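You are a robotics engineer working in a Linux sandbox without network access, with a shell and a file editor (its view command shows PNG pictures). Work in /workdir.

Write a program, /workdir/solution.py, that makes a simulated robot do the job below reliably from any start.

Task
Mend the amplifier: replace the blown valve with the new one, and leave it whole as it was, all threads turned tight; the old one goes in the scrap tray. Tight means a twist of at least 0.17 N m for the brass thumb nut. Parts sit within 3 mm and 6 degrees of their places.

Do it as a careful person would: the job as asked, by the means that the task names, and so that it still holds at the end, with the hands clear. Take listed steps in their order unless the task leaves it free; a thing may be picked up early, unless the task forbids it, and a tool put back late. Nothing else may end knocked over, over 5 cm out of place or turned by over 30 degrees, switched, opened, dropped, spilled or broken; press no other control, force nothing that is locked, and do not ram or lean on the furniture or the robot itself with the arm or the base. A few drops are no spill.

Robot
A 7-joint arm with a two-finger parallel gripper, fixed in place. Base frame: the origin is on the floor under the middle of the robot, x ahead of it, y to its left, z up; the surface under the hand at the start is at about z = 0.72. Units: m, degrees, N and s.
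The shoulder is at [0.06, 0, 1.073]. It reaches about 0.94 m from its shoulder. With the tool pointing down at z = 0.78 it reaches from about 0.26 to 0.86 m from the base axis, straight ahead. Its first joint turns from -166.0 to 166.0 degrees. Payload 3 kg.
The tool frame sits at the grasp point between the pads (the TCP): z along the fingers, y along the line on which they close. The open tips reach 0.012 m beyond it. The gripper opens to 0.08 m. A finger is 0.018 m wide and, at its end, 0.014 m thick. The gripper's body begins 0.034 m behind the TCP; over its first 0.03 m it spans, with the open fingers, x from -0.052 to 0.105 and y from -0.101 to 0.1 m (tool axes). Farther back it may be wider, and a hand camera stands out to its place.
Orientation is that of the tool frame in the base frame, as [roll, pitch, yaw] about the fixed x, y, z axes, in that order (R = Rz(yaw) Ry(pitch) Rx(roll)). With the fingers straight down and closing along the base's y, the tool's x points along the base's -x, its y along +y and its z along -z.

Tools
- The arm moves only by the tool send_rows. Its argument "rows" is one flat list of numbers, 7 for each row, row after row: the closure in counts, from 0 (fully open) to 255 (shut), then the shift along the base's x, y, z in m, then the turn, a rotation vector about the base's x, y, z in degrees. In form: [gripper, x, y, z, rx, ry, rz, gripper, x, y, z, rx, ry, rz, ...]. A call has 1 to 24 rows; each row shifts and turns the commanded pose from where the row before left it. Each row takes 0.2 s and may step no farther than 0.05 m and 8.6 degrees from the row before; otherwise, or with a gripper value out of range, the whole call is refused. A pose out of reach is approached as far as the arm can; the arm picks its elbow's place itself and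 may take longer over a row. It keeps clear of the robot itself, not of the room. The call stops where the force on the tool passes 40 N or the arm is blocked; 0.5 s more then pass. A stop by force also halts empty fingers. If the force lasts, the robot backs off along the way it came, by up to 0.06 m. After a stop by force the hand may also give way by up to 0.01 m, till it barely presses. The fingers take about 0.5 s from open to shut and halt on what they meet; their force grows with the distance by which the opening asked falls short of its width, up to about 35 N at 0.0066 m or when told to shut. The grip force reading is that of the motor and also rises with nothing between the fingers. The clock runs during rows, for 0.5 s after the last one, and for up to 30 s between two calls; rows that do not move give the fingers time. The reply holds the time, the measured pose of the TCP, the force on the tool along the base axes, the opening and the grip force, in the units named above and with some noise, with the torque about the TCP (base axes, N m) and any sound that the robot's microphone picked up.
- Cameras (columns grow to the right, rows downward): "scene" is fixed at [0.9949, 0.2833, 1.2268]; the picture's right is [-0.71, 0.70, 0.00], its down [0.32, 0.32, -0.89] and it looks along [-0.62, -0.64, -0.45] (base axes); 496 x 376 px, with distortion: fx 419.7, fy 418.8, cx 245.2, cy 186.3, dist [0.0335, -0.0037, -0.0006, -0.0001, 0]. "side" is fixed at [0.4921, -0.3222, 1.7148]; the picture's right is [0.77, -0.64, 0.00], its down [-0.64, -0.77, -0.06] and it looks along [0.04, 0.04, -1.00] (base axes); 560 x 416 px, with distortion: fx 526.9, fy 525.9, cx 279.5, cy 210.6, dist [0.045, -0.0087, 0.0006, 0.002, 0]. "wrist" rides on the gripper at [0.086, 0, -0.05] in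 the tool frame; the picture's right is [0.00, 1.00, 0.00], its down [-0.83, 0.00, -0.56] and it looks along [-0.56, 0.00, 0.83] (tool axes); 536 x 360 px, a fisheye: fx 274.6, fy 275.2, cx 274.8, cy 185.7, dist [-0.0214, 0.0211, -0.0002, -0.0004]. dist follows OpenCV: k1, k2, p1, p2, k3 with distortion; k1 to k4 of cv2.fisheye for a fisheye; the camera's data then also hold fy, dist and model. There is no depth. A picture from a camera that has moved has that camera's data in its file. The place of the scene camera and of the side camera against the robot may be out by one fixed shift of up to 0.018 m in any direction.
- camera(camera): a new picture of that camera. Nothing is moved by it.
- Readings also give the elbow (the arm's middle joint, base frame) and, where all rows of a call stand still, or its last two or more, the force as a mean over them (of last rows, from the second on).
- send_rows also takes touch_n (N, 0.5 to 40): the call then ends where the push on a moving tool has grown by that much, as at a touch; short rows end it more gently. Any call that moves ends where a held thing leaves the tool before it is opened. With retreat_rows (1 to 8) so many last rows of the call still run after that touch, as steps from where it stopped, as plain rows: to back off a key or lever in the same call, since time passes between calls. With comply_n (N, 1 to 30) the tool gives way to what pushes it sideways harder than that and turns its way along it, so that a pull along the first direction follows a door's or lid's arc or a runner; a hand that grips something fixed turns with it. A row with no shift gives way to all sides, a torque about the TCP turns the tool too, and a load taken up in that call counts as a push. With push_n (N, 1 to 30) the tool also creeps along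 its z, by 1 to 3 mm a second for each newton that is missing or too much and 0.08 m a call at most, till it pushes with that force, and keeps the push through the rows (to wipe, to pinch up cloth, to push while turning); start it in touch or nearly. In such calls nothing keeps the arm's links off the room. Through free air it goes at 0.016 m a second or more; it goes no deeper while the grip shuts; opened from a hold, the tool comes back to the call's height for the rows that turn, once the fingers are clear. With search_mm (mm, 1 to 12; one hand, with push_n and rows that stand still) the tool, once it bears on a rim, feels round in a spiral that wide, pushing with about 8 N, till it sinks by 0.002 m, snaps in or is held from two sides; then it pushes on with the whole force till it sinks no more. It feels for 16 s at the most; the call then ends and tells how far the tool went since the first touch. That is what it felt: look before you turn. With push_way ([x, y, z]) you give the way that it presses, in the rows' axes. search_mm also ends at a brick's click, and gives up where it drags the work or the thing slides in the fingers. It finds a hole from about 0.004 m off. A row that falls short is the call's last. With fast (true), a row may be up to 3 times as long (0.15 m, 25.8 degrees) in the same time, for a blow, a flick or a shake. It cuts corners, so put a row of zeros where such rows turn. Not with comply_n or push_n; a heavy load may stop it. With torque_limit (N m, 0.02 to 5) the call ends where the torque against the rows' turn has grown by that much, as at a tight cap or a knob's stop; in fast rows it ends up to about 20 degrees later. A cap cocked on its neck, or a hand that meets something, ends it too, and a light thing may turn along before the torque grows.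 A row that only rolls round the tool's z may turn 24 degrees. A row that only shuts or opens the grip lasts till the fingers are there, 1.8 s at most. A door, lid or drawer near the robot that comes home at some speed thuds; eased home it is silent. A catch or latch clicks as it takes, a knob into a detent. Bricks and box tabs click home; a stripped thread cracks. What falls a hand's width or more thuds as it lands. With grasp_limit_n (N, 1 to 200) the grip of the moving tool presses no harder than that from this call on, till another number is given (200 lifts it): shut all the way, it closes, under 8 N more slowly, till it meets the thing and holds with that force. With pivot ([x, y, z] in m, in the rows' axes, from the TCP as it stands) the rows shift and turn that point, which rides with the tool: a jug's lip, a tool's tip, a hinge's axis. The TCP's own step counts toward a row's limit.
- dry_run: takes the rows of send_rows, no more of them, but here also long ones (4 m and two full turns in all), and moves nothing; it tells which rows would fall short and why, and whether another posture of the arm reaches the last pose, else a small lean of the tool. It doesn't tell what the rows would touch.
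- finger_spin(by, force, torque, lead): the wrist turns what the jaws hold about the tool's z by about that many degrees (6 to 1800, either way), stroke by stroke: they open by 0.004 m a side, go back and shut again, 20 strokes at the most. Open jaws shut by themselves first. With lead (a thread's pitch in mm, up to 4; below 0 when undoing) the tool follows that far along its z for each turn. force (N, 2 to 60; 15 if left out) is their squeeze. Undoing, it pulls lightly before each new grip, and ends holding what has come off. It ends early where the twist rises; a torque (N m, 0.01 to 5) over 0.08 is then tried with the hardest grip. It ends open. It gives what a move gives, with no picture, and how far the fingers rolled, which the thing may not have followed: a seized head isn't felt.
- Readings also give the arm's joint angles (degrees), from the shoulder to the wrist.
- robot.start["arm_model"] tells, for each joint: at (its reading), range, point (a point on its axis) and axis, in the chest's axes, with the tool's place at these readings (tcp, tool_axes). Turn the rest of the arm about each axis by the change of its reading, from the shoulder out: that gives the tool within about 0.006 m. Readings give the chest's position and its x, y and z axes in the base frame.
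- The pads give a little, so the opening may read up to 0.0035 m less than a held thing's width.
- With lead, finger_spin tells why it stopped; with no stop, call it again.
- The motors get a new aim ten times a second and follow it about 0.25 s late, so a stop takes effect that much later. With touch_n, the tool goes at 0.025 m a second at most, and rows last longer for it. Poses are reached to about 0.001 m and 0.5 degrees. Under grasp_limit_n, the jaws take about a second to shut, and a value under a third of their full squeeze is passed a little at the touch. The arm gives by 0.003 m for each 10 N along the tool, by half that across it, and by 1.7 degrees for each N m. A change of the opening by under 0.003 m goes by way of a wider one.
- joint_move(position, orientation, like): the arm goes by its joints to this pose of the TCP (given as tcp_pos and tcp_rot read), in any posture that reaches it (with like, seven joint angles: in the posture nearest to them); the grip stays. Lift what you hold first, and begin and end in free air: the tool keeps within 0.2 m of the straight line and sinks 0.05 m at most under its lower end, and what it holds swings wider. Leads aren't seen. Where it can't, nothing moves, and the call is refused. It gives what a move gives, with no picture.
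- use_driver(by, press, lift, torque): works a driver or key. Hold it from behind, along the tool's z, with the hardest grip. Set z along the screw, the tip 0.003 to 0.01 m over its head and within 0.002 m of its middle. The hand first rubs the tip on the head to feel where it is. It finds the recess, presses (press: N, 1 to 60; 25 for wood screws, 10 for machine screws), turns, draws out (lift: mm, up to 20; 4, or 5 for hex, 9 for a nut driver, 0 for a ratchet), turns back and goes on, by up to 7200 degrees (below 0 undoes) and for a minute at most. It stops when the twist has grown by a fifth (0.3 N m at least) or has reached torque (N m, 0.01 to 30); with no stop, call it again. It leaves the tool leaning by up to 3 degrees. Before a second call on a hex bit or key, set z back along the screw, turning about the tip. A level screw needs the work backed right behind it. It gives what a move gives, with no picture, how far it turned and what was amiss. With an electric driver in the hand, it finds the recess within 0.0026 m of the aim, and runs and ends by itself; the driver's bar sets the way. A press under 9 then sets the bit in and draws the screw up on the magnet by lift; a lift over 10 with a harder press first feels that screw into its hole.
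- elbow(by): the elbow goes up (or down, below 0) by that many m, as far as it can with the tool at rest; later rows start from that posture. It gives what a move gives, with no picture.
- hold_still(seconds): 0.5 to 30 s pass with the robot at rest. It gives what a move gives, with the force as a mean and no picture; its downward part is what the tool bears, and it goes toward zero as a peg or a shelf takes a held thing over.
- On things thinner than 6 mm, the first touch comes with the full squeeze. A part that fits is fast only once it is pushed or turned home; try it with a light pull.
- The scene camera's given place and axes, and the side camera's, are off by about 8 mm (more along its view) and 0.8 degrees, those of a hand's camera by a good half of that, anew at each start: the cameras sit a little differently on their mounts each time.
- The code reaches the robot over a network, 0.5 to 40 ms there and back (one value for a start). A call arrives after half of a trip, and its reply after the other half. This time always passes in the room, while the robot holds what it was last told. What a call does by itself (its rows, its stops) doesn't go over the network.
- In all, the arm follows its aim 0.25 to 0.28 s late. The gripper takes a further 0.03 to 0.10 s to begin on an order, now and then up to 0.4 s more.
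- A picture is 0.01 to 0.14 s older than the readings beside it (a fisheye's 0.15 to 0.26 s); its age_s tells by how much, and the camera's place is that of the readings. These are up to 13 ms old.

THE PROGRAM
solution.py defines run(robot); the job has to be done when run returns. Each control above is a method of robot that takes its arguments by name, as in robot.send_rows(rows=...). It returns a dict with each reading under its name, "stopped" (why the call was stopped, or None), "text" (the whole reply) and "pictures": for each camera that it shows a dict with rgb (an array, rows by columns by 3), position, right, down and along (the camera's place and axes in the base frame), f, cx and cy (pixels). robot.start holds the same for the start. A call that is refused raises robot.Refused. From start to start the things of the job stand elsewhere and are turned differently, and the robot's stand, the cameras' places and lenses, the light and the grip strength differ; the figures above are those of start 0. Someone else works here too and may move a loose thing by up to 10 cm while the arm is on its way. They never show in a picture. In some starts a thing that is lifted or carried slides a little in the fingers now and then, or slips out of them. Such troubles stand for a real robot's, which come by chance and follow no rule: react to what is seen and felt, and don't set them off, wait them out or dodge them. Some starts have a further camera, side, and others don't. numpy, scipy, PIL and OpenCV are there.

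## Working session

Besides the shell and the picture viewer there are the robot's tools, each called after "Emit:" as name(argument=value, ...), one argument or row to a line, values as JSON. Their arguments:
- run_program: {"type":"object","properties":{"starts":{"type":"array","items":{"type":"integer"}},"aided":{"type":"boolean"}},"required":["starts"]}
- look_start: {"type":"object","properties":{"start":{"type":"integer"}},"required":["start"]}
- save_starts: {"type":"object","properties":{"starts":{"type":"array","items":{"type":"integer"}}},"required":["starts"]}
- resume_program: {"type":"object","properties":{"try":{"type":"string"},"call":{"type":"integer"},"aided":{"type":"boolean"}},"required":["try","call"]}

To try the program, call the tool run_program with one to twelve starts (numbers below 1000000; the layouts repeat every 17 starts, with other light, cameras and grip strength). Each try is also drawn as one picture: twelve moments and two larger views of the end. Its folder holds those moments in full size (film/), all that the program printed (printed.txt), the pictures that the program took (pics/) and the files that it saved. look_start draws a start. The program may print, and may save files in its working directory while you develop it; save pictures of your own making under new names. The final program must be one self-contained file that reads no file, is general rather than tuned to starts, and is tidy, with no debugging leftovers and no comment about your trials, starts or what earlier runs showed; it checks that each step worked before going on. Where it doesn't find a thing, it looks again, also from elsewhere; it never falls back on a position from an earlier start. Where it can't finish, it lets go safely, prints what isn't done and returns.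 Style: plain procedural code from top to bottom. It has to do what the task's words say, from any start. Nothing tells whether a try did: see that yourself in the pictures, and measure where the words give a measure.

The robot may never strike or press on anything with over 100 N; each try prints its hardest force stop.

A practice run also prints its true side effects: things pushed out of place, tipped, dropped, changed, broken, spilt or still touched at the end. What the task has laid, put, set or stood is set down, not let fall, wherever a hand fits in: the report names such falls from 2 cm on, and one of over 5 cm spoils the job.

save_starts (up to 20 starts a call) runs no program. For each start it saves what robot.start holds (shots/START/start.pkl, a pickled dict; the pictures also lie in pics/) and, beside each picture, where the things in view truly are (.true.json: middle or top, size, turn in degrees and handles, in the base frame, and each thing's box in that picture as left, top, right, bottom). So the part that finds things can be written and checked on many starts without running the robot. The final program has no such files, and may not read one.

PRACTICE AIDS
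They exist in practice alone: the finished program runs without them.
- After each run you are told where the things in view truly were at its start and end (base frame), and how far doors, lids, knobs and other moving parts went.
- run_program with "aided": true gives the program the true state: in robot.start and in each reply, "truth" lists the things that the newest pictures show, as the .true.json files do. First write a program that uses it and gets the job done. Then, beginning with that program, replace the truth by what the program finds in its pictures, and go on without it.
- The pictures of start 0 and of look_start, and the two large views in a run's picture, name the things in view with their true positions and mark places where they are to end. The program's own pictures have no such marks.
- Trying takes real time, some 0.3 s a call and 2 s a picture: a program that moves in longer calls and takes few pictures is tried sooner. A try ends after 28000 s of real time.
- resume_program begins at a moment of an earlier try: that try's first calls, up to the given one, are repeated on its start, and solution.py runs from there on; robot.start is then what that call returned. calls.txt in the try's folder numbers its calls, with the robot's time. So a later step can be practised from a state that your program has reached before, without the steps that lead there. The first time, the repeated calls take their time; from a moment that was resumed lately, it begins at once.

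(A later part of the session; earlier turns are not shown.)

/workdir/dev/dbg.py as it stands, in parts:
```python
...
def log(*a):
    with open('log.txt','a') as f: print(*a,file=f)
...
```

Emit:
run_program(
  starts=[0,1,2,3,8,9,10,7],
  aided=true,
)

```text
start 0: the program ran to its end; ended at 1060 s after 672 calls; force stops 0; side effects: none; picture: runs/047_start0/film.png
truly, at the start (base frame, m): practice amplifier middle [0.621, -0.231, 0.775], turned -76.0 degrees; valve cage middle [0.592, -0.238, 0.812], turned -76.0 degrees; tall output valve middle [0.593, -0.242, 0.807], turned -76.0 degrees; tall output valve middle [0.602, -0.281, 0.807], turned -76.0 degrees; new valve middle [0.684, -0.026, 0.748], turned -18.0 degrees; valve shield middle [0.581, -0.195, 0.799], turned -76.0 degrees; brass thumb nut middle [0.566, -0.135, 0.777], turned -76.0 degrees; brass thumb nut middle [0.617, -0.341, 0.777], turned -76.0 degrees; blown valve middle [0.581, -0.195, 0.797], turned -76.0 degrees; scrap tray top [0.587, -0.484, 0.724], turned 3.0 degrees
truly, at the end (base frame, m): practice amplifier middle [0.619, -0.231, 0.775], turned -77.0 degrees; valve cage middle [0.591, -0.238, 0.812], turned -77.0 degrees; tall output valve middle [0.591, -0.241, 0.807], turned -77.0 degrees; tall output valve middle [0.6, -0.28, 0.807], turned -77.0 degrees; new valve middle [0.581, -0.194, 0.797], turned -145.0 degrees; valve shield middle [0.58, -0.195, 0.799], turned -126.0 degrees; brass thumb nut middle [0.566, -0.134, 0.777], turned 107.0 degrees; brass thumb nut middle [0.615, -0.341, 0.777], turned 33.0 degrees; blown valve middle [0.588, -0.484, 0.752], turned -42.0 degrees; scrap tray top [0.587, -0.484, 0.724], turned 3.0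 degrees; scrap tray middle [0.587, -0.484, 0.734], turned 3.0 degrees; spare valve holder middle [0.594, -0.016, 0.733], turned -74.0 degrees; boom microphone middle [0.83, -0.47, 1.007], turned 90.0 degrees
Trouble: the left nut did not come up with the hand.
Trouble: the left nut is not where it was.
Trouble: the left nut is not where it was.
Trouble: the left nut is not where it was.
Trouble: the cage did not come up with the hand.
Trouble: the cage did not come to rest.
Trouble: the cage did not come to rest.
Trouble: the cage did not come to rest.
Trouble: the shield did not come up with the hand.
Trouble: the blown valve did not come up with the hand.
The amplifier is mended.

start 1: the program ran to its end; ended at 1173 s after 776 calls; force stops 1, the hardest at 40 N; side effects: none; picture: runs/047_start1/film.png
truly, at the start (base frame, m): practice amplifier middle [0.491, 0.389, 0.775], turned 2.0 degrees; valve cage middle [0.492, 0.359, 0.812], turned 2.0 degrees; tall output valve middle [0.496, 0.359, 0.807], turned 2.0 degrees; tall output valve middle [0.536, 0.36, 0.807], turned 2.0 degrees; new valve middle [0.721, 0.44, 0.748], turned 66.0 degrees; valve shield middle [0.448, 0.357, 0.799], turned 2.0 degrees; brass thumb nut middle [0.387, 0.355, 0.777], turned 2.0 degrees; brass thumb nut middle [0.598, 0.362, 0.777], turned 2.0 degrees; blown valve middle [0.448, 0.357, 0.797], turned 2.0 degrees; scrap tray top [0.766, 0.297, 0.724], turned -30.0 degrees
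truly, at the end (base frame, m): practice amplifier middle [0.491, 0.388, 0.775], turned 2.0 degrees; valve cage middle [0.491, 0.357, 0.812], turned 2.0 degrees; tall output valve middle [0.496, 0.358, 0.807], turned 2.0 degrees; tall output valve middle [0.536, 0.359, 0.807], turned 2.0 degrees; new valve middle [0.448, 0.356, 0.797], turned 78.0 degrees; valve shield middle [0.448, 0.356, 0.799], turned 1.0 degrees; brass thumb nut middle [0.386, 0.355, 0.777], turned 5.0 degrees; brass thumb nut middle [0.598, 0.361, 0.777], turned -7.0 degrees; blown valve middle [0.768, 0.297, 0.752], turned 53.0 degrees; scrap tray top [0.766, 0.297, 0.724], turned -30.0 degrees; boom microphone middle [0.849, 0.467, 1.007], turned 135.0 degrees; scrap tray middle [0.766, 0.297, 0.734], turned -30.0 degrees
Trouble: the right nut did not come up with the hand.
Trouble: the right nut is not where it was.
Trouble: the right nut is not where it was.
Trouble: the right nut is not where it was.
Trouble: the hand was stopped on its way.
Trouble: the hand was stopped on its way.
Trouble: the hand was stopped on its way.
Trouble: the new valve did not come up with the hand.
Trouble: the shield did not come up with the hand.
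Trouble: the cage did not come up with the hand.
The amplifier is mended.

start 2: the program ran to its end; ended at 522 s after 359 calls; force stops 0; side effects: none; picture: runs/047_start2/film.png
truly, at the start (base frame, m): practice amplifier middle [0.643, 0.285, 0.775], turned -87.0 degrees; valve cage middle [0.614, 0.284, 0.812], turned -87.0 degrees; tall output valve middle [0.614, 0.28, 0.807], turned -87.0 degrees; tall output valve middle [0.616, 0.24, 0.807], turned -87.0 degrees; new valve middle [0.512, 0.535, 0.748], turned -131.0 degrees; valve shield middle [0.611, 0.328, 0.799], turned -87.0 degrees; brass thumb nut middle [0.607, 0.389, 0.777], turned -87.0 degrees; brass thumb nut middle [0.62, 0.178, 0.777], turned -87.0 degrees; blown valve middle [0.611, 0.328, 0.797], turned -87.0 degrees; scrap tray top [0.856, 0.124, 0.724], turned -31.0 degrees; spare valve holder middle [0.426, 0.438, 0.733], turned -16.0 degrees
truly, at the end (base frame, m): practice amplifier middle [0.643, 0.285, 0.775], turned -86.0 degrees; valve cage middle [0.623, 0.034, 0.764], turned -177.0 degrees; tall output valve middle [0.614, 0.279, 0.807], turned -86.0 degrees; tall output valve middle [0.616, 0.24, 0.807], turned -86.0 degrees; new valve middle [0.65, 0.342, 0.779], turned -9.0 degrees; valve shield middle [0.404, 0.314, 0.751], turned -86.0 degrees; brass thumb nut middle [0.484, 0.274, 0.727], turned 103.0 degrees; brass thumb nut middle [0.504, 0.133, 0.727], turned -145.0 degrees; blown valve middle [0.838, 0.121, 0.752], turned 10.0 degrees; scrap tray top [0.856, 0.124, 0.724], turned -31.0 degrees; spare valve holder middle [0.426, 0.438, 0.733], turned -16.0 degrees; boom microphone middle [0.919, 0.325, 1.007], turned 135.0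 degrees; scrap tray middle [0.856, 0.124, 0.734], turned -31.0 degrees; pedal leaflet middle [0.901, 0.519, 0.853], turned -45.0 degrees
Trouble: the hand was stopped on its way.
Trouble: the new valve is not where it was.
Trouble: there is no room for the hand at the new valve.
Trouble: there is no room for the hand at the new valve.
Trouble: there is no room for the hand at the new valve.
Trouble: there is no room for the hand at the new valve.
Not done: put in the new valve, put on the shield, put on the cage, do up the left nut, do up the right nut, withdraw the hand.

start 3: the program ran to its end; ended at 1353 s after 952 calls; force stops 0; side effects: none; picture: runs/047_start3/film.png
truly, at the start (base frame, m): practice amplifier middle [0.578, 0.512, 0.775], turned -58.0 degrees; valve cage middle [0.552, 0.496, 0.812], turned -58.0 degrees; tall output valve middle [0.554, 0.493, 0.807], turned -58.0 degrees; tall output valve middle [0.575, 0.459, 0.807], turned -58.0 degrees; new valve middle [0.381, 0.616, 0.748], turned 160.0 degrees; valve shield middle [0.529, 0.534, 0.799], turned -58.0 degrees; brass thumb nut middle [0.497, 0.587, 0.777], turned -58.0 degrees; brass thumb nut middle [0.608, 0.406, 0.777], turned -58.0 degrees; blown valve middle [0.529, 0.534, 0.797], turned -58.0 degrees; scrap tray top [0.706, 0.271, 0.724], turned -51.0 degrees
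truly, at the end (base frame, m): practice amplifier middle [0.578, 0.512, 0.775], turned -58.0 degrees; valve cage middle [0.552, 0.495, 0.812], turned -58.0 degrees; tall output valve middle [0.554, 0.492, 0.807], turned -58.0 degrees; tall output valve middle [0.576, 0.458, 0.807], turned -58.0 degrees; new valve middle [0.529, 0.533, 0.797], turned 133.0 degrees; valve shield middle [0.529, 0.533, 0.799], turned 75.0 degrees; brass thumb nut middle [0.496, 0.585, 0.777], turned 28.0 degrees; brass thumb nut middle [0.609, 0.406, 0.777], turned -103.0 degrees; blown valve middle [0.708, 0.269, 0.752], turned -7.0 degrees; scrap tray top [0.706, 0.271, 0.724], turned -51.0 degrees; boom microphone middle [0.778, 0.467, 1.007], turned 135.0 degrees; scrap tray middle [0.706, 0.271, 0.734], turned -51.0 degrees
Trouble: the left nut did not come up with the hand.
Trouble: the left nut is not where it was.
Trouble: the right nut did not come up with the hand.
Trouble: the right nut is not where it was.
Trouble: the cage did not come up with the hand.
Trouble: the shield did not come up with the hand.
Trouble: the hand was stopped on its way.
Trouble: the left nut is not where it was.
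The amplifier is mended.

start 8: the program ran to its end; ended at 1041 s after 705 calls; force stops 0; side effects: none; picture: runs/047_start8/film.png
truly, at the start (base frame, m): practice amplifier middle [0.663, -0.173, 0.775], turned -134.0 degrees; valve cage middle [0.641, -0.152, 0.812], turned -134.0 degrees; tall output valve middle [0.639, -0.155, 0.807], turned -134.0 degrees; tall output valve middle [0.611, -0.184, 0.807], turned -134.0 degrees; new valve middle [0.677, 0.071, 0.748], turned -116.0 degrees; valve shield middle [0.672, -0.121, 0.799], turned -134.0 degrees; brass thumb nut middle [0.715, -0.076, 0.777], turned -134.0 degrees; brass thumb nut middle [0.567, -0.228, 0.777], turned -134.0 degrees; blown valve middle [0.672, -0.121, 0.797], turned -134.0 degrees; scrap tray top [0.672, -0.457, 0.724], turned 57.0 degrees; spare valve holder middle [0.6, 0.053, 0.733], turned -95.0 degrees
truly, at the end (base frame, m): practice amplifier middle [0.661, -0.173, 0.775], turned -134.0 degrees; valve cage middle [0.638, -0.152, 0.812], turned -134.0 degrees; tall output valve middle [0.636, -0.155, 0.807], turned -134.0 degrees; tall output valve middle [0.608, -0.184, 0.807], turned -134.0 degrees; new valve middle [0.669, -0.12, 0.797], turned 139.0 degrees; valve shield middle [0.669, -0.12, 0.799], turned 124.0 degrees; brass thumb nut middle [0.712, -0.075, 0.777], turned -22.0 degrees; brass thumb nut middle [0.565, -0.228, 0.777], turned 134.0 degrees; blown valve middle [0.673, -0.457, 0.752], turned 143.0 degrees; scrap tray top [0.672, -0.457, 0.724], turned 57.0 degrees; boom microphone middle [0.83, -0.42, 1.007], turned 90.0 degrees; spare valve holder middle [0.6, 0.053, 0.733], turned -95.0 degrees; scrap tray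 middle [0.672, -0.457, 0.734], turned 57.0 degrees
Trouble: the left nut did not come up with the hand.
Trouble: the cage did not come up with the hand.
Trouble: the shield did not come up with the hand.
Trouble: the blown valve did not come up with the hand.
The amplifier is mended.

start 9: the program ran to its end; ended at 692 s after 492 calls; force stops 0; side effects: none; picture: runs/047_start9/film.png
truly, at the start (base frame, m): practice amplifier middle [0.618, -0.224, 0.775], turned -100.0 degrees; valve cage middle [0.589, -0.219, 0.812], turned -100.0 degrees; tall output valve middle [0.588, -0.223, 0.807], turned -100.0 degrees; tall output valve middle [0.581, -0.262, 0.807], turned -100.0 degrees; new valve middle [0.423, -0.04, 0.748], turned -165.0 degrees; valve shield middle [0.596, -0.176, 0.799], turned -100.0 degrees; brass thumb nut middle [0.607, -0.115, 0.777], turned -100.0 degrees; brass thumb nut middle [0.571, -0.323, 0.777], turned -100.0 degrees; blown valve middle [0.596, -0.176, 0.797], turned -100.0 degrees; scrap tray top [0.574, -0.462, 0.724], turned -107.0 degrees; boom microphone middle [0.78, -0.37, 1.007], turned 90.0 degrees
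truly, at the end (base frame, m): practice amplifier middle [0.618, -0.224, 0.775], turned -100.0 degrees; valve cage middle [0.361, -0.468, 0.764], turned -54.0 degrees; tall output valve middle [0.588, -0.223, 0.807], turned -100.0 degrees; tall output valve middle [0.581, -0.263, 0.807], turned -100.0 degrees; new valve middle [0.597, -0.175, 0.797], turned 94.0 degrees; valve shield middle [0.782, 0.045, 0.735], turned 28.0 degrees; brass thumb nut middle [0.439, -0.269, 0.727], turned -126.0 degrees; brass thumb nut middle [0.377, -0.333, 0.727], turned 48.0 degrees; blown valve middle [0.575, -0.462, 0.752], turned -42.0 degrees; scrap tray top [0.574, -0.462, 0.724], turned -107.0 degrees; spare valve holder middle [0.598, 0.113, 0.733], turned -69.0 degrees; pickup leaflet middle [0.916, 0.206, 0.853], turned -88.0 degrees; pedal leaflet middle [0.904, -0.22, 0.853], turned -90.0 degrees
Trouble: the right nut did not come up with the hand.
Trouble: the hand was stopped on its way.
Trouble: the hand was stopped on its way.
Trouble: the hand was stopped on its way.
Trouble: the new valve did not come up with the hand.
Trouble: the shield did not come up with the hand.
Trouble: the fingers met something beside the shield.
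Trouble: the fingers met something beside the shield.
Trouble: the fingers met something beside the shield.
Trouble: the fingers met something beside the shield.
Trouble: the fingers met something beside the shield.
Not done: put on the shield, put on the cage, do up the left nut, do up the right nut, withdraw the hand.

start 10: the program ran to its end; ended at 827 s after 560 calls; force stops 0; side effects: none; picture: runs/047_start10/film.png
truly, at the start (base frame, m): practice amplifier middle [0.545, 0.374, 0.775], turned -69.0 degrees; valve cage middle [0.517, 0.363, 0.812], turned -69.0 degrees; tall output valve middle [0.518, 0.359, 0.807], turned -69.0 degrees; tall output valve middle [0.533, 0.322, 0.807], turned -69.0 degrees; new valve middle [0.413, 0.668, 0.748], turned 167.0 degrees; valve shield middle [0.501, 0.404, 0.799], turned -69.0 degrees; brass thumb nut middle [0.478, 0.461, 0.777], turned -69.0 degrees; brass thumb nut middle [0.555, 0.264, 0.777], turned -69.0 degrees; blown valve middle [0.501, 0.404, 0.797], turned -69.0 degrees; scrap tray top [0.73, 0.215, 0.724], turned -34.0 degrees; spare valve holder middle [0.371, 0.53, 0.733], turned -51.0 degrees
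truly, at the end (base frame, m): practice amplifier middle [0.544, 0.373, 0.775], turned -68.0 degrees; valve cage middle [0.516, 0.362, 0.812], turned -69.0 degrees; tall output valve middle [0.517, 0.358, 0.807], turned -68.0 degrees; tall output valve middle [0.532, 0.321, 0.807], turned -68.0 degrees; new valve middle [0.5, 0.402, 0.797], turned -21.0 degrees; valve shield middle [0.5, 0.403, 0.799], turned 141.0 degrees; brass thumb nut middle [0.454, 0.434, 0.775], turned -93.0 degrees; brass thumb nut middle [0.408, 0.272, 0.727], turned -171.0 degrees; blown valve middle [0.731, 0.216, 0.752], turned -12.0 degrees; scrap tray top [0.73, 0.215, 0.724], turned -34.0 degrees; spare valve holder middle [0.371, 0.53, 0.733], turned -51.0 degrees; boom microphone middle [0.849, 0.396, 1.007], turned 135.0 degrees; scrap tray middle [0.73, 0.215, 0.734], turned -34.0 degrees; pedal leaflet middle [0.83, 0.59, 0.853], turned -45.0 degrees
Trouble: the hand was stopped on its way.
Trouble: the hand was stopped on its way.
Trouble: the hand was stopped on its way.
Trouble: the hand was stopped on its way.
Trouble: there is no room for the hand at the left nut.
Trouble: there is no room for the hand at the left nut.
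Trouble: there is no room for the hand at the left nut.
Trouble: there is no room for the hand at the left nut.
Trouble: there is no room for the hand at the left nut.
Not done: do up the left nut, do up the right nut, withdraw the hand.

start 7: the program ran to its end; ended at 1653 s after 1109 calls; force stops 1, the hardest at 40 N; side effects: none; picture: runs/047_start7/film.png
truly, at the start (base frame, m): practice amplifier middle [0.719, -0.107, 0.775], turned -106.0 degrees; valve cage middle [0.69, -0.099, 0.812], turned -106.0 degrees; tall output valve middle [0.689, -0.103, 0.807], turned -106.0 degrees; tall output valve middle [0.678, -0.141, 0.807], turned -106.0 degrees; new valve middle [0.581, 0.189, 0.731], turned -176.0 degrees; valve shield middle [0.702, -0.057, 0.799], turned -106.0 degrees; brass thumb nut middle [0.718, 0.003, 0.777], turned -106.0 degrees; brass thumb nut middle [0.661, -0.201, 0.777], turned -106.0 degrees; blown valve middle [0.702, -0.057, 0.797], turned -106.0 degrees; scrap tray top [0.664, -0.347, 0.724], turned -84.0 degrees
truly, at the end (base frame, m): practice amplifier middle [0.718, -0.107, 0.775], turned -105.0 degrees; valve cage middle [0.689, -0.099, 0.812], turned -105.0 degrees; tall output valve middle [0.688, -0.103, 0.807], turned -105.0 degrees; tall output valve middle [0.678, -0.141, 0.807], turned -105.0 degrees; new valve middle [0.701, -0.057, 0.797], turned -28.0 degrees; valve shield middle [0.701, -0.056, 0.799], turned 107.0 degrees; brass thumb nut middle [0.718, 0.003, 0.777], turned 32.0 degrees; brass thumb nut middle [0.661, -0.201, 0.783], turned 102.0 degrees; blown valve middle [0.666, -0.348, 0.752], turned -59.0 degrees; scrap tray top [0.664, -0.347, 0.724], turned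 -84.0 degrees; boom microphone middle [0.83, -0.32, 1.007], turned 90.0 degrees; spare valve holder middle [0.61, 0.107, 0.733], turned -87.0 degrees; pedal leaflet middle [0.954, -0.17, 0.853], turned -90.0 degrees; scrap tray middle [0.664, -0.347, 0.734], turned -84.0 degrees
Trouble: the left nut did not come up with the hand.
Trouble: the left nut is not where it was.
Trouble: the left nut did not come up with the hand.
Trouble: the right nut did not come up with the hand.
Trouble: the right nut is not where it was.
Trouble: the right nut is not where it was.
Trouble: the right nut is not where it was.
Trouble: the cage did not come up with the hand.
Trouble: the right nut is not where it was.
Trouble: the shield did not come up with the hand.
Trouble: the right nut is not where it was.
Trouble: the right nut was not found.
Trouble: the right nut was not found.
Trouble: there is no room for the hand at the right nut.
Trouble: there is no room for the hand at the right nut.
Trouble: there is no room for the hand at the right nut.
Not done: do up the right nut, withdraw the hand.
```

```bash
cd /workdir; show(){ grep -n -A$3 "## DROP $2" runs/047_start$1/log.txt | cut -c1-${4:-175}; }; echo START0; show 0 "lift left nut" 26; show 0 "lift cage" 18
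```

```text
START0
22:## DROP lift left nut
23-  dropped t114 c63 [ 0.5668 -0.134   0.8253] y-60 l-30 F [0.12, -0.09, 0.17] Tz -0.02 w 0.0 q3 -51 q6 -0 
24-!! take_off_nut:left nut/lift:left nut: the left nut did not come up with the hand t114 c63 [ 0.5668 -0.134   0.8253] y-60 l-30 F [0.12, -0.09, 0.17] Tz -0.02 w 0.0 q3 -51 
25-let_go t114 c63 [ 0.5668 -0.134   0.8253] y-60 l-30 F [0.12, -0.09, 0.17] Tz -0.02 w 0.0 q3 -51 q6 -0 
26-== find left nut t116 c65 real 161
27-  cand left nut w014 0.73(0.5683 -0.1355 0.770 y0.0) 0.63(0.5683 -0.1310 0.768 y-6.0 L) 0.47(0.5638 -0.1355 0.768 y-12.0 L)
28-  inspect left nut True (0.5670 -0.1364 0.770 y-59.7) e 1.0 -1.4 tz 0.783 tilt 0 ty 144.0
29-== bring_over left nut t134 c74 real 184
30-  confirm left nut w017 0.22 near 0.38 at 5.4 e 1.0 -1.4 tz 0.783 tilt 0 ty 144.0 
31-!! bring_over:left nut/grasp:left nut/confirm:left nut: the left nut is not where it was t140 c76 [ 0.5665 -0.1355  0.8309] y-70 l-20 F [0.07, 0.35, -0.33] Tz 0.0 w 0.0348 
32-let_go t140 c76 [ 0.5665 -0.1355  0.8309] y-70 l-20 F [0.07, 0.35, -0.33] Tz 0.0 w 0.0348 q3 -45 q6 12 
33-== find left nut t143 c78 real 192
34-  cand left nut w019 0.71(0.5685 -0.1349 0.770 y0.0) 0.62(0.5685 -0.1319 0.768 y0.0 L)
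35-  inspect left nut True (0.5674 -0.1330 0.770 y-59.7) e 1.4 2.0 tz 0.783 tilt 0 ty 144.0
36-== bring_over left nut t160 c87 real 215
37-  confirm left nut w022 0.17 near 0.37 at 8.1 e 1.4 2.0 tz 0.783 tilt 0 ty 144.0 
38-!! bring_over:left nut/grasp:left nut/confirm:left nut: the left nut is not where it was t165 c89 [ 0.5676 -0.1328  0.8323] y-70 l-20 F [0.06, 0.05, -0.17] Tz 0.0 w 0.036 q
39-let_go t165 c89 [ 0.5676 -0.1328  0.8323] y-70 l-20 F [0.06, 0.05, -0.17] Tz 0.0 w 0.036 q3 -46 q6 12 
40-== find left nut t168 c91 real 224
41-  cand left nut w024 0.77(0.5689 -0.1345 0.770 y0.0) 0.63(0.5689 -0.1330 0.768 y-6.0 L) 0.49(0.5674 -0.1330 0.770 y-12.0 L)
42-  inspect left nut True (0.5684 -0.1370 0.770 y-59.7) e 2.4 -2.0 tz 0.783 tilt 0 ty 144.0
43-== bring_over left nut t187 c100 real 249
44-  confirm left nut w027 0.12 near 0.33 at 6.7 e 2.4 -2.0 tz 0.783 tilt 0 ty 144.0 
45-!! bring_over:left nut/grasp:left nut/confirm:left nut: the left nut is not where it was t193 c102 [ 0.5676 -0.136   0.8316] y-70 l-30 F [0.13, 0.35, -0.1] Tz 0.0 w 0.0361 
46-let_go t193 c102 [ 0.5676 -0.136   0.8316] y-70 l-30 F [0.13, 0.35, -0.1] Tz 0.0 w 0.0361 q3 -54 q6 6 
47-== find left nut t196 c104 real 258
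48-  cand left nut w029 0.70(0.5684 -0.1340 0.770 y0.0) 0.67(0.5669 -0.1340 0.770 y0.0 L)
73:## DROP lift cage
74-  dropped t386 c199 [ 0.5911 -0.2379  0.8796] y-76 l-0 F [0.16, 0.07, 0.62] Tz 0.03 w 0.0511 q3 -11 q6 38 
75-!! take_off:cage/lift:cage: the cage did not come up with the hand t386 c199 [ 0.5911 -0.2379  0.8796] y-76 l-0 F [0.16, 0.07, 0.62] Tz 0.03 w 0.0511 q3 -11 q6 38 
76-let_go t386 c199 [ 0.5911 -0.2379  0.8796] y-76 l-0 F [0.16, 0.07, 0.62] Tz 0.03 w 0.0511 q3 -11 q6 38 
77-!! let_go/park:cage/park:cage/set_down:cage: the cage did not come to rest t401 c206 [ 0.3627 -0.4484  0.8162] y-76 l-0 F [0.6, -0.5, -0.6] Tz 0.0 w 0.0511 q3 -19 q6 28 ['r
78-!! let_go/park:cage/park:cage/set_down:cage: the cage did not come to rest t415 c214 [0.5027 0.1327 0.8157] y59 l-0 F [0.7, -0.1, -0.8] Tz 0.01 w 0.0511 q3 6 q6 20 ['row 8:
79-!! let_go/park:cage/park:cage/set_down:cage: the cage did not come to rest t426 c221 [0.583  0.1919 0.8159] y-32 l0 F [-0.5, 0.2, -1.3] Tz -0.02 w 0.0511 q3 -3 q6 29 ['row 
80-== find cage t428 c233 real 546
81-  cand cage w042 0.82(0.5873 0.1903 0.720 y147.0) 0.38(0.6323 0.1648 0.720 y156.0) 0.37(0.5873 0.1948 0.720 y156.0)
82-  inspect cage True (0.5867 0.1903 0.720 y-31.4) e -0.3 0.3 tz 0.764 tilt 0 ty -32.0
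83-== take_off cage t434 c237 real 554
84-== take_off shield t434 c237 real 554
85-  amp w043 (0.5914 -0.2373 0.720 y283.6) 0.75 e -0.8 -30.2 y-0.4
86-  confirm amplifier w044 0.59 near 0.68 at 1.5 e -0.8 -30.2 y-0.4 
87-   send t453 c247 [ 0.5806 -0.1941  0.8168] y-116 l0 F [0.3, -0.21, 0.23] Tz -0.02 w 0.0301 q3 -25 q6 31 ['heard: pop']
88-  grasped t453 c248 [-0.4  0.5 -0.2] y-116 l0 F [0.3, -0.21, 0.23] Tz -0.02 w 0.0301 q3 -25 q6 31 ['heard: pop']
89-## DROP lift shield
90-  dropped t460 c254 [ 0.5805 -0.1941  0.8563] y-116 l0 F [0.14, 0.11, -0.03] Tz 0.03 w 0.0 q3 -28 q6 35 
91-!! take_off:shield/lift:shield: the shield did not come up with the hand t460 c254 [ 0.5805 -0.1941  0.8563] y-116 l0 F [0.14, 0.11, -0.03] Tz 0.03 w 0.0 q3 -28 q6 35 
```

```bash
cd /workdir && show(){ grep -A$3 "## DROP $2" runs/047_start$1/log.txt | grep -v "^let_go\|dropped t" | sed 's/ F \[.*//' | cut -c1-${4:-175}; }; echo START7; show 7 "lift right nut" 42 150 | head -40; echo START2; show 2 "over new valve" 22 150; echo START10;  show 10 "over left nut" 10 150
```

```text
START7
## DROP lift right nut
!! take_off_nut:right nut/lift:right nut: the right nut did not come up with the hand t337 c201 [ 0.6618 -0.2004  0.8348] y47 l-30
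== bring_over left nut t340 c203 real 437
== find right nut t340 c203 real 437
  cand right nut w032 0.73(0.6648 -0.2034 0.770 y0.0) 0.64(0.6618 -0.2019 0.770 y-6.0 L) 0.55(0.6648 -0.2064 0.768 y87.0 L)
  inspect right nut True (0.6633 -0.2012 0.770 y46.7) e 2.3 -0.2 tz 0.783 tilt 0 ty 100.0
== bring_over right nut t362 c212 real 461
  confirm right nut w035 0.14 near 0.48 at 6.2 e 2.3 -0.2 tz 0.783 tilt 0 ty 100.0 
!! bring_over:right nut/grasp:right nut/confirm:right nut: the right nut is not where it was t371 c215 [ 0.6645 -0.1983  0.8316] y67 l-20
== bring_over left nut t372 c216 real 469
== find right nut t372 c216 real 469
  cand right nut w037 0.73(0.6633 -0.2042 0.770 y0.0) 0.65(0.6603 -0.2012 0.770 y0.0 L) 0.50(0.6588 -0.2012 0.770 y12.0 L)
  inspect right nut True (0.6652 -0.2056 0.770 y128.1 L) e 4.2 -4.6 tz 0.783 tilt 0 ty 100.0
== bring_over right nut t394 c225 real 495
  confirm right nut w040 0.18 near 0.40 at 5.4 e 4.2 -4.6 tz 0.783 tilt 0 ty 100.0 
!! bring_over:right nut/grasp:right nut/confirm:right nut: the right nut is not where it was t405 c228 [ 0.6673 -0.2114  0.8308] y128 l-10
== bring_over left nut t407 c230 real 506
== find right nut t407 c230 real 507
  cand right nut w042 0.77(0.6637 -0.2011 0.770 y0.0) 0.63(0.6622 -0.2041 0.768 y-12.0 L) 0.55(0.6622 -0.2056 0.768 y69.0 L)
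  inspect right nut True (0.6639 -0.2005 0.770 y128.1) e 2.9 0.5 tz 0.783 tilt 0 ty 100.0
== bring_over right nut t432 c240 real 531
  confirm right nut w045 0.16 near 0.45 at 7.5 e 2.9 0.5 tz 0.783 tilt 0 ty 100.0 
!! bring_over:right nut/grasp:right nut/confirm:right nut: the right nut is not where it was t441 c243 [ 0.6637 -0.2031  0.8327] y68 l-20
== bring_over left nut t442 c244 real 540
== find right nut t442 c244 real 541
  cand right nut w047 0.70(0.6654 -0.2050 0.768 y0.0) 0.64(0.6609 -0.2020 0.770 y-12.0 L) 0.55(0.6609 -0.2050 0.770 y66.0 L)
  inspect right nut True (0.6647 -0.2064 0.768 y128.1) e 3.7 -5.4 tz 0.783 tilt 0 ty 100.0
== bring_over right nut t464 c253 real 565
== take_off_nut right nut t464 c253 real 565
== bring_over left nut t464 c253 real 565
== bring_over right nut t464 c253 real 566
== take_off cage t464 c253 real 566
  amp w050 (0.6894 -0.0984 0.720 y254.7) 0.79 e -0.7 -29.9 y-0.3
  confirm amplifier w051 0.39 near 0.39 at 0.0 e -0.7 -29.9 y-0.3 
  grasped t485 c264 [-0.2 -0.  -0.3] y-105 l0
## DROP lift cage
!! take_off:cage/lift:cage: the cage did not come up with the hand t493 c270 [ 0.6889 -0.0989  0.9337] y-105 l0
START2
## DROP over new valve
!! put_on:new valve/seat:new valve: the hand was stopped on its way t408 c236 [0.6099 0.3265 0.8577] y-56 l-0
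  top -10.3
== find new valve t418 c242 real 543
  cand new valve w026 0.40(0.6471 0.3404 0.768 y93.0 L) 0.25(0.6553 0.3299 0.768 y123.0 L) 0.19(0.6429 0.3280 0.768 y0.0)
  inspect new valve False False False
  cand new valve w028 0.70(0.6851 0.3519 0.832 y93.0 L) 0.68(0.6896 0.2677 0.820 y87.0 L) 0.43(0.6789 0.2710 0.820 y0.0)
  cand new valve w030 0.56(0.6911 0.4029 0.768 y6.0 L) 0.47(0.6949 0.2739 0.820 y72.0 L) 0.41(0.7001 0.2799 0.820 y0.0)
  cand new valve w032 0.52(0.7015 0.3598 0.832 y75.0 L) 0.47(0.7039 0.2868 0.818 y24.0 L) 0.41(0.6431 0.4299 0.720 y0.0 L)
  inspect new valve False False False
  cand new valve w035 0.49(0.6737 0.2537 0.818 y72.0 L) 0.33(0.4541 0.3915 0.746 y57.0 L) 0.22(0.6804 0.2415 0.818 y165.0 L)
  cand new valve w037 0.62(0.6871 0.2533 0.818 y87.0 L) 0.60(0.6797 0.3407 0.832 y96.0 L) 0.52(0.7843 0.1772 0.722 y54.0 L)
  inspect new valve True (0.6893 0.2403 0.818 y273.0 L) e 39.3 -101.7 tz 0.779 tilt 90 ty -9.0
== bring_over new valve t474 c273 real 612
  confirm new valve w040 -0.02 near 0.11 at 7.5 e 39.3 -101.7 tz 0.779 tilt 90 ty -9.0 
!! bring_over:new valve/grasp:new valve/confirm:new valve: the new valve is not where it was t483 c276 [0.69   0.238  0.8785] y-87 l0
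== find new valve t484 c277 real 620
  cand new valve w042 0.62(0.6502 0.3355 0.768 y81.0 L) 0.61(0.7879 0.1788 0.720 y54.0 L) 0.57(0.6878 0.2549 0.820 y87.0 L)
  cand new valve w044 0.47(0.6500 0.3340 0.768 y93.0 L) 0.37(0.6730 0.2502 0.818 y135.0 L) 0.31(0.6427 0.3190 0.768 y0.0)
  inspect new valve True (0.6499 0.3428 0.768 y81.0 L) e -0.1 0.8 tz 0.779 tilt 90 ty -9.0
START10
## DROP over left nut
!! put_on_nut:left nut/seat:left nut: the hand was stopped on its way t778 c464 [0.4757 0.4596 0.8269] y-37 l-30
== find left nut t781 c466 real 921
  cand left nut w051 1.02(0.4532 0.4341 0.768 y0.0) 0.74(0.4502 0.4341 0.768 y-12.0 L)
  inspect left nut True (0.4542 0.4341 0.768 y-37.1 INV) e 0.2 0.1 tz 0.775 tilt 180 ty -93.0
== bring_over left nut t798 c475 real 942
== put_on_nut left nut t798 c475 real 943
  amp w054 (0.5156 0.3612 0.720 y291.7) 0.73 e 0.4 -30.7 y-0.3
  nut_room [-30. -37. -55. -19.]
```

```bash
cd /workdir && show(){ grep -A$3 "## DROP $2" runs/047_start$1/log.txt | grep -v "^let_go\|dropped t" | sed 's/ F \[.*//' | cut -c1-${4:-175}; }; echo START9; show 9 "lift shield" 22 170; grep -h "40 N" runs/047_start{1,7}/log.txt | cut -c1-250 | head
```

```text
START9
## DROP lift shield
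!! put_on:shield/bring_over:shield/lift:shield: the shield did not come up with the hand t537 c314 [ 0.6773 -0.0126  0.7797] y-60 l-0
== find shield t538 c315 real 654
  cand shield w049 0.52(0.7823 0.0459 0.720 y120.0 L) 0.30(0.8123 -0.0846 0.720 y102.0 L) 0.27(0.5813 -0.0996 0.768 y0.0)
  cand shield w051 0.69(0.7838 0.0459 0.720 y120.0 L) 0.18(0.7928 -0.0771 0.720 y0.0)
  inspect shield True (0.7827 0.0452 0.720 y297.7 L) e 0.7 0.2 tz 0.735 tilt 90 ty 28.0
== put_on shield t562 c328 real 683
  amp w054 (0.5891 -0.2188 0.720 y260.4) 0.74 e -0.3 -29.4 y0.4
== tip_up shield t566 c330 real 687
== bring_over shield t566 c330 real 687
  confirm shield w055 0.67 near 0.67 at 0.0 e 0.7 0.2 tz 0.735 tilt 90 ty 28.0 
!! put_on:shield/bring_over:shield/grasp:shield: the fingers met something beside the shield t575 c337 [0.7827 0.0462 0.7782] y-62 l-0
== put_on shield t576 c338 real 696
  amp w056 (0.5894 -0.2189 0.720 y260.4) 0.75 e -0.3 -29.1 y0.4
== find shield t580 c340 real 700
  cand shield w058 0.86(0.7827 0.0452 0.720 y117.0 L) 0.10(0.7932 -0.0778 0.720 y0.0)
  inspect shield True (0.7830 0.0452 0.720 y298.1 L) e 1.0 0.2 tz 0.735 tilt 90 ty 28.0
== tip_up shield t597 c349 real 720
== bring_over shield t597 c349 real 720
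  confirm shield w061 0.70 near 0.70 at 0.0 e 1.0 0.2 tz 0.735 tilt 90 ty 28.0 
   send t822 c458 [0.2127 0.4426 0.7926] y137 l0 F [0.18, -0.2, 1.1] Tz 0.01 w 0.0518 q3 24 q6 20 ['row 1: the force on the tool passed its limit at 40 N']
  grasped t822 c458 [ 0.5 -0.7  0.6] y137 l0 F [0.18, -0.2, 1.1] Tz 0.01 w 0.0518 q3 24 q6 20 ['row 1: the force on the tool passed its limit at 40 N']
   send t1004 c568 [ 0.5207 -0.1083  0.7923] y-105 l1 F [-0.96, 1.11, 1.59] Tz -0.03 w 0.0518 q3 7 q6 18 ['row 1: the force on the tool passed its limit at 40 N']
  grasped t1004 c568 [-0.9  0.1  0.3] y-105 l1 F [-0.96, 1.11, 1.59] Tz -0.03 w 0.0518 q3 7 q6 18 ['row 1: the force on the tool passed its limit at 40 N']
```

```bash
cd /workdir && python3 - <<'E'
import glob,re
for f in sorted(glob.glob('runs/04[0135]_*/log.txt')+glob.glob('runs/03[4-9]_*/log.txt')):
    out=[];step=''
    for l in open(f):
        if l.startswith('== ') and l.split()[1] in('take_off_nut','take_off','scrap','put_on','put_on_nut'): step=l.split()[2][:2]
        m=re.match(r'  release .*?c\d+ \[\s*(\S+)\s+(\S+)\s+([^\]\s]+)\s*\]',l)
        if m: out.append('%s%5.1f'%(step,float(m.group(3))))
        if 'left the tool' in l and l.startswith('!!'): out.append(step+' SLIP')
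    if len(out)>2: print(f[5:16],' '.join(out))
E
```

```text
034_start0/ le  1.9 ri  0.6 ca  0.9 sh  0.1 bl  0.1 ne -0.5 sh  0.1 ca  0.6 le  5.6 ri  6.3
034_start32 le  0.2 ri  0.8 ca  0.3 sh -0.0 bl  0.5 ne -0.6 ne  0.1 ne -0.3 ne -1.1 ne -0.9 sh -0.1 ca  0.4 le  6.0 ri  6.2
035_start28   0.3  -0.0   0.2   0.2   6.3  -0.2
035_start49  -0.0  -1.9   1.7  -0.2   0.0
035_start50  -0.1   0.1  -0.4  -0.1  -0.1
035_start51  -0.0  -0.1  -0.1  -0.1  -0.0   0.0
035_start52  -0.1   0.0  -0.0   0.1   0.0
035_start53   0.1   0.0  -0.2   0.1  -0.3
035_start54  -0.1  -0.1   0.2  -0.0  -0.3  -0.2
035_start56  -0.1   0.3  -0.0   0.1  -0.1
035_start57   0.1   0.1  -0.1   0.2  -0.1
035_start58   0.1   0.0   1.7   0.1   0.2
035_start59   0.1  -0.1   0.2   0.2  -0.1   0.2
036_start34   0.0  -0.5   0.1  -1.7  -0.8  -1.7  -0.5
036_start36   0.2  -0.1  -0.1   0.6
036_start38  -0.0   0.5  -0.0
036_start40   0.1  -0.8   0.6  -0.5   0.6  -1.0   0.3
036_start42   0.0   0.1  -0.1   3.4  -0.2   2.9   0.4
036_start45   1.8  -1.6  -0.5   0.1   0.5  -0.8   0.8
036_start46   2.0  -0.2   0.8   0.4   0.2   0.0   0.6
037_start16 le  1.3 ri  0.5 ca  0.7
037_start22 le  0.2 ri  0.0 ca  0.3 sh  0.1 bl  0.5 ne  1.9 sh -0.3 ca  0.2 le  6.3 ri  7.2
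037_start28 le  2.7 ri  0.6 ca  0.1 sh -0.3 bl  1.4 ne SLIP ne -0.2 ne  0.8 ne  0.1 ne-16.8 sh -0.1 sh -0.1 sh  1.1 sh  0.0
037_start32 le -0.2 ri  0.2 ca  0.5 sh -0.1 bl  0.2 ne -0.1 ne -0.7 ne -2.6 sh -0.1 sh  0.2 ca  0.0 le  6.1 ri  5.7
039_start18 le  0.6 ri  0.4 ca  0.2 sh  0.0 bl  0.3
039_start19 le  0.3 ri  1.0 ca  0.5 sh -0.2 bl  0.3 ne -3.3 sh -0.1 ca -0.2 le  8.1 ri  5.9
039_start21 le  0.8 ri  0.8 ca  0.1 sh  0.3 bl  0.4 ne -0.2 sh -0.6 ca -0.2 le  6.2 ri  7.4
039_start23 le  0.9 ri  0.5 ca  0.5 sh -0.2 bl  0.2 ne  0.1 sh  0.1 ca -0.4 le  9.5 ri  6.3
039_start37 le  0.4 ri  0.0 ca  1.2 sh -0.1 bl  0.4 ne -3.3 sh -0.2
039_start41 le  0.7 ri  0.2 ca  1.0 sh -0.3 bl  1.3 ne  0.7 ne -0.3 sh -0.2 ca  0.9 le  5.8 ri  6.1
039_start42 le  0.3 ri  0.6 ca  0.3 sh -0.2 bl  0.3 ne -0.3 sh -0.3 ca  0.9 le  5.5 ri  5.9
039_start43 le  1.0 ri  0.2 ca  0.1 sh  0.0 bl  0.3 ne -1.5 sh -0.1 ca SLIP ca  0.5 le SLIP
041_start23   0.2   7.2  -5.6   6.8  -3.0  -0.5
043_start18 le  0.4 ri  0.6 ca  0.8 sh -0.2 bl  0.2 ne  0.3 ne -3.9 sh  0.1 ca -0.3 le  6.2 ri  6.2
043_start22 le  1.5 ri  1.2 ca  0.1 sh  0.1 bl  0.1 ne -0.2 sh -0.3 ca  0.4 le  6.2 ri  5.9
043_start37 le  0.8 ri  0.5 ca  0.1 sh -0.9 bl  0.6 ne -2.2 sh  0.2 ca  0.1 le  5.9 ri  6.1
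043_start43 le  1.3 ri -0.1 ca  0.7 sh -0.1 bl  0.6 ne -1.1 sh  0.0 ca -0.2 le 11.2 ri  5.8
043_start44 le  0.2 ri  0.5 ca  0.4 sh  0.0 bl  0.5 ne -3.9 sh -0.2 ca  0.1 le  5.9 ri  6.5
043_start46 le  1.4 ri  0.8 ca  0.5 sh -0.2 bl  0.1 ne  2.1 sh  0.0 ca  0.8 le  6.0 ri  6.2
045_start16 le -0.1 ri  0.6 ca  0.5 sh  0.1 bl  0.3 ne -0.1 sh -0.1 ca  0.5 le  5.8 ri  5.7
045_start28 le  0.6 ri  2.3 ca -0.1 sh -0.1 bl  0.2 ne -3.2 sh -0.2 ca  3.8 le  5.8 ri  5.9
045_start32 le  1.0 ri  0.8 ca  0.3 sh  0.1 bl  0.3 ne -0.1 ne  1.8 ne -0.8 sh -0.2 ca  0.6 le  6.0 ri  6.0
045_start34 le  0.7 ri  0.6 ca  0.1 sh  0.1 bl  0.4 ne -2.8 sh  0.1 ca -0.3 le  6.0 ri  5.9
045_start45 le  0.0 ri  4.4 ca  0.9 sh -0.3 bl  2.7 ne -1.7 sh -0.2 ca  0.1 le  6.0 ri  6.0
045_start47 le  0.5 ri  0.4 ca  0.6 sh -0.1 bl  0.4 ne -0.4 sh -0.1 ca  0.2 le  5.9 ri  5.7
045_start48 le  0.1 ri  0.3 ca  0.5 sh  0.0 bl  0.5 ne -3.2 sh  0.1 ca -0.2 le  7.3 ri SLIP ri  6.0
045_start58 le  0.2 ri SLIP ca  0.2 sh -0.2 bl  0.2 ne  0.7 ne -0.1 sh  0.1 ca  0.6 le 10.4 ri  5.8
```

```bash
cd /workdir && for f in $(grep -l "left the tool" runs/0[34]*/log.txt); do echo "# $f"; grep -B2 -A1 "^!!.*left the tool" $f | sed 's/ F \[.*\] Tz.*q6//' | cut -c1-210 | grep -v "^let_go\|   send"; done; grep -A8 "^!!.*left the tool" runs/039_start43/log.txt runs/037_start28/log.txt | grep "inspect\|cand" | cut -c1-170
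```

```text
# runs/034_start28/log.txt
  lifted t124 c80 [0.5454 0.4831 0.8306] y115 l38 80 
!! take_off_nut:left nut/park:left nut/park:left nut/set_down:left nut/travel: the hand was stopped on its way t127 c82 [0.5428 0.4785 0.904 ] y112 l38 86 ['row 7: the held thing left the tool']
# runs/037_start28/log.txt
  lifted t478 c298 [0.3741 0.4619 0.8054] y-0 l0 37 
!! put_on:new valve/seat:new valve/travel: the hand was stopped on its way t481 c300 [0.4125 0.4526 0.8841] y52 l1 48 ['heard: thud', 'row 13: the held thing left the tool']
# runs/039_start43/log.txt
  grasped t503 c312 [ 0.4 -0.2 -1.1] y-55 l0 26 
!! put_on:cage/lift:cage: the cage did not come up with the hand t507 c314 [ 0.3584 -0.4704  0.88  ] y-55 l-0 36 ['row 8: the held thing left the tool']
--
  lifted t595 c371 [ 0.4372 -0.2692  0.7725] y18 l-30 -5 
!! put_on_nut:left nut/seat:left nut/travel: the hand was stopped on its way t597 c373 [ 0.4387 -0.2688  0.9034] y18 l-30 26 ['row 8: the held thing left the tool']
# runs/043_start28/log.txt
  lifted t142 c93 [0.5445 0.484  0.8317] y115 l38 79 
!! take_off_nut:left nut/park:left nut/park:left nut/set_down:left nut/travel: the hand was stopped on its way t144 c95 [0.5407 0.4581 0.9027] y101 l38 89 ['row 9: the held thing left the tool']
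# runs/045_start48/log.txt
  grasped t666 c399 [-0.2  0.2 -0.5] y150 l-30 14 
!! put_on_nut:right nut/lift:right nut: the right nut did not come up with the hand t669 c400 [0.2111 0.4642 0.7564] y150 l-30 16 ['row 7: the held thing left the tool']
# runs/045_start58/log.txt
  lifted t223 c123 [ 0.6617 -0.2012  0.8317] y47 l-30 33 
!! take_off_nut:right nut/park:right nut/park:right nut/set_down:right nut/travel: the hand was stopped on its way t228 c124 [ 0.5002 -0.1496  0.7681] y46 l-30 23 ['row 20: the held thing left the tool']
# runs/047_start3/log.txt
!! bring_over:shield/park:shield/park:shield/set_down:shield/travel: the hand was stopped on its way t592 c353 [0.4602 0.4886 0.9059] y132 l-0 46 ['heard: thud', 'row 8: the held thing left the tool']
runs/039_start43/log.txt-  cand cage w039 0.80(0.3539 -0.4719 0.720 y126.0)
runs/039_start43/log.txt-  inspect cage True (0.3541 -0.4719 0.720 y-54.4) e -0.9 0.1 tz 0.764 tilt 0
runs/039_start43/log.txt-  cand left nut w045 1.13(0.4642 -0.2658 0.720 y0.0)
runs/039_start43/log.txt-  inspect left nut True (0.4640 -0.2645 0.720 y0.0) e -2.0 2.5 tz 0.727 tilt 180
runs/037_start28/log.txt-  cand new valve w035 0.74(0.4395 0.5576 0.728 y126.0 L) 0.68(0.3795 0.4406 0.720 y30.0 L) 0.38(0.3690 0.4301 0.720 y0.0)
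runs/037_start28/log.txt-  cand new valve w037 0.59(0.3810 0.4410 0.720 y30.0 L) 0.50(0.5098 0.4844 0.720 y87.0 L) 0.28(0.3765 0.4556 0.720 y0.0)
runs/037_start28/log.txt-  cand new valve w039 0.72(0.3810 0.4410 0.720 y36.0 L) 0.38(0.3615 0.4335 0.720 y0.0) 0.31(0.4908 0.4305 0.720 y60.0 L)
runs/037_start28/log.txt-  inspect new valve True (0.3793 0.4400 0.720 y210.0 L) e 1.3 0.0 tz 0.731 tilt 90
```

```bash
cd /workdir && cat dev/mont.py | head -20; python3 - <<'E'
import cv2,numpy as np
ims=[cv2.imread(f'runs/047_start2/w0{n}.png') for n in (25,26,27,28)]
cv2.imwrite('tmp/m.png',np.vstack([np.hstack(ims[:2]),np.hstack(ims[2:])]))
E
```

```text
import sys,cv2,numpy as np
# usage: mont.py out cols scale files...   (file may end with :x0,y0,x1,y1)
out=sys.argv[1]; cols=int(sys.argv[2]); sc=float(sys.argv[3]); ims=[]
for f in sys.argv[4:]:
    crop=None
    if ':' in f: f,c=f.split(':'); crop=[int(v) for v in c.split(',')]
    im=cv2.imread(f)
    if crop: im=im[crop[1]:crop[3],crop[0]:crop[2]]
    im=cv2.resize(im,None,fx=sc,fy=sc,interpolation=cv2.INTER_CUBIC if sc>1 else cv2.INTER_AREA)
    cv2.putText(im,f.split('/')[-1][:-4],(3,14),0,0.5,(0,255,255),1)
    ims.append(im)
H=max(i.shape[0] for i in ims); W=max(i.shape[1] for i in ims)
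ims=[cv2.copyMakeBorder(i,0,H-i.shape[0],0,W-i.shape[1],0) for i in ims]
while len(ims)%cols: ims.append(np.zeros_like(ims[0]))
cv2.imwrite(out,np.vstack([np.hstack(ims[i:i+cols]) for i in range(0,len(ims),cols)]))
```

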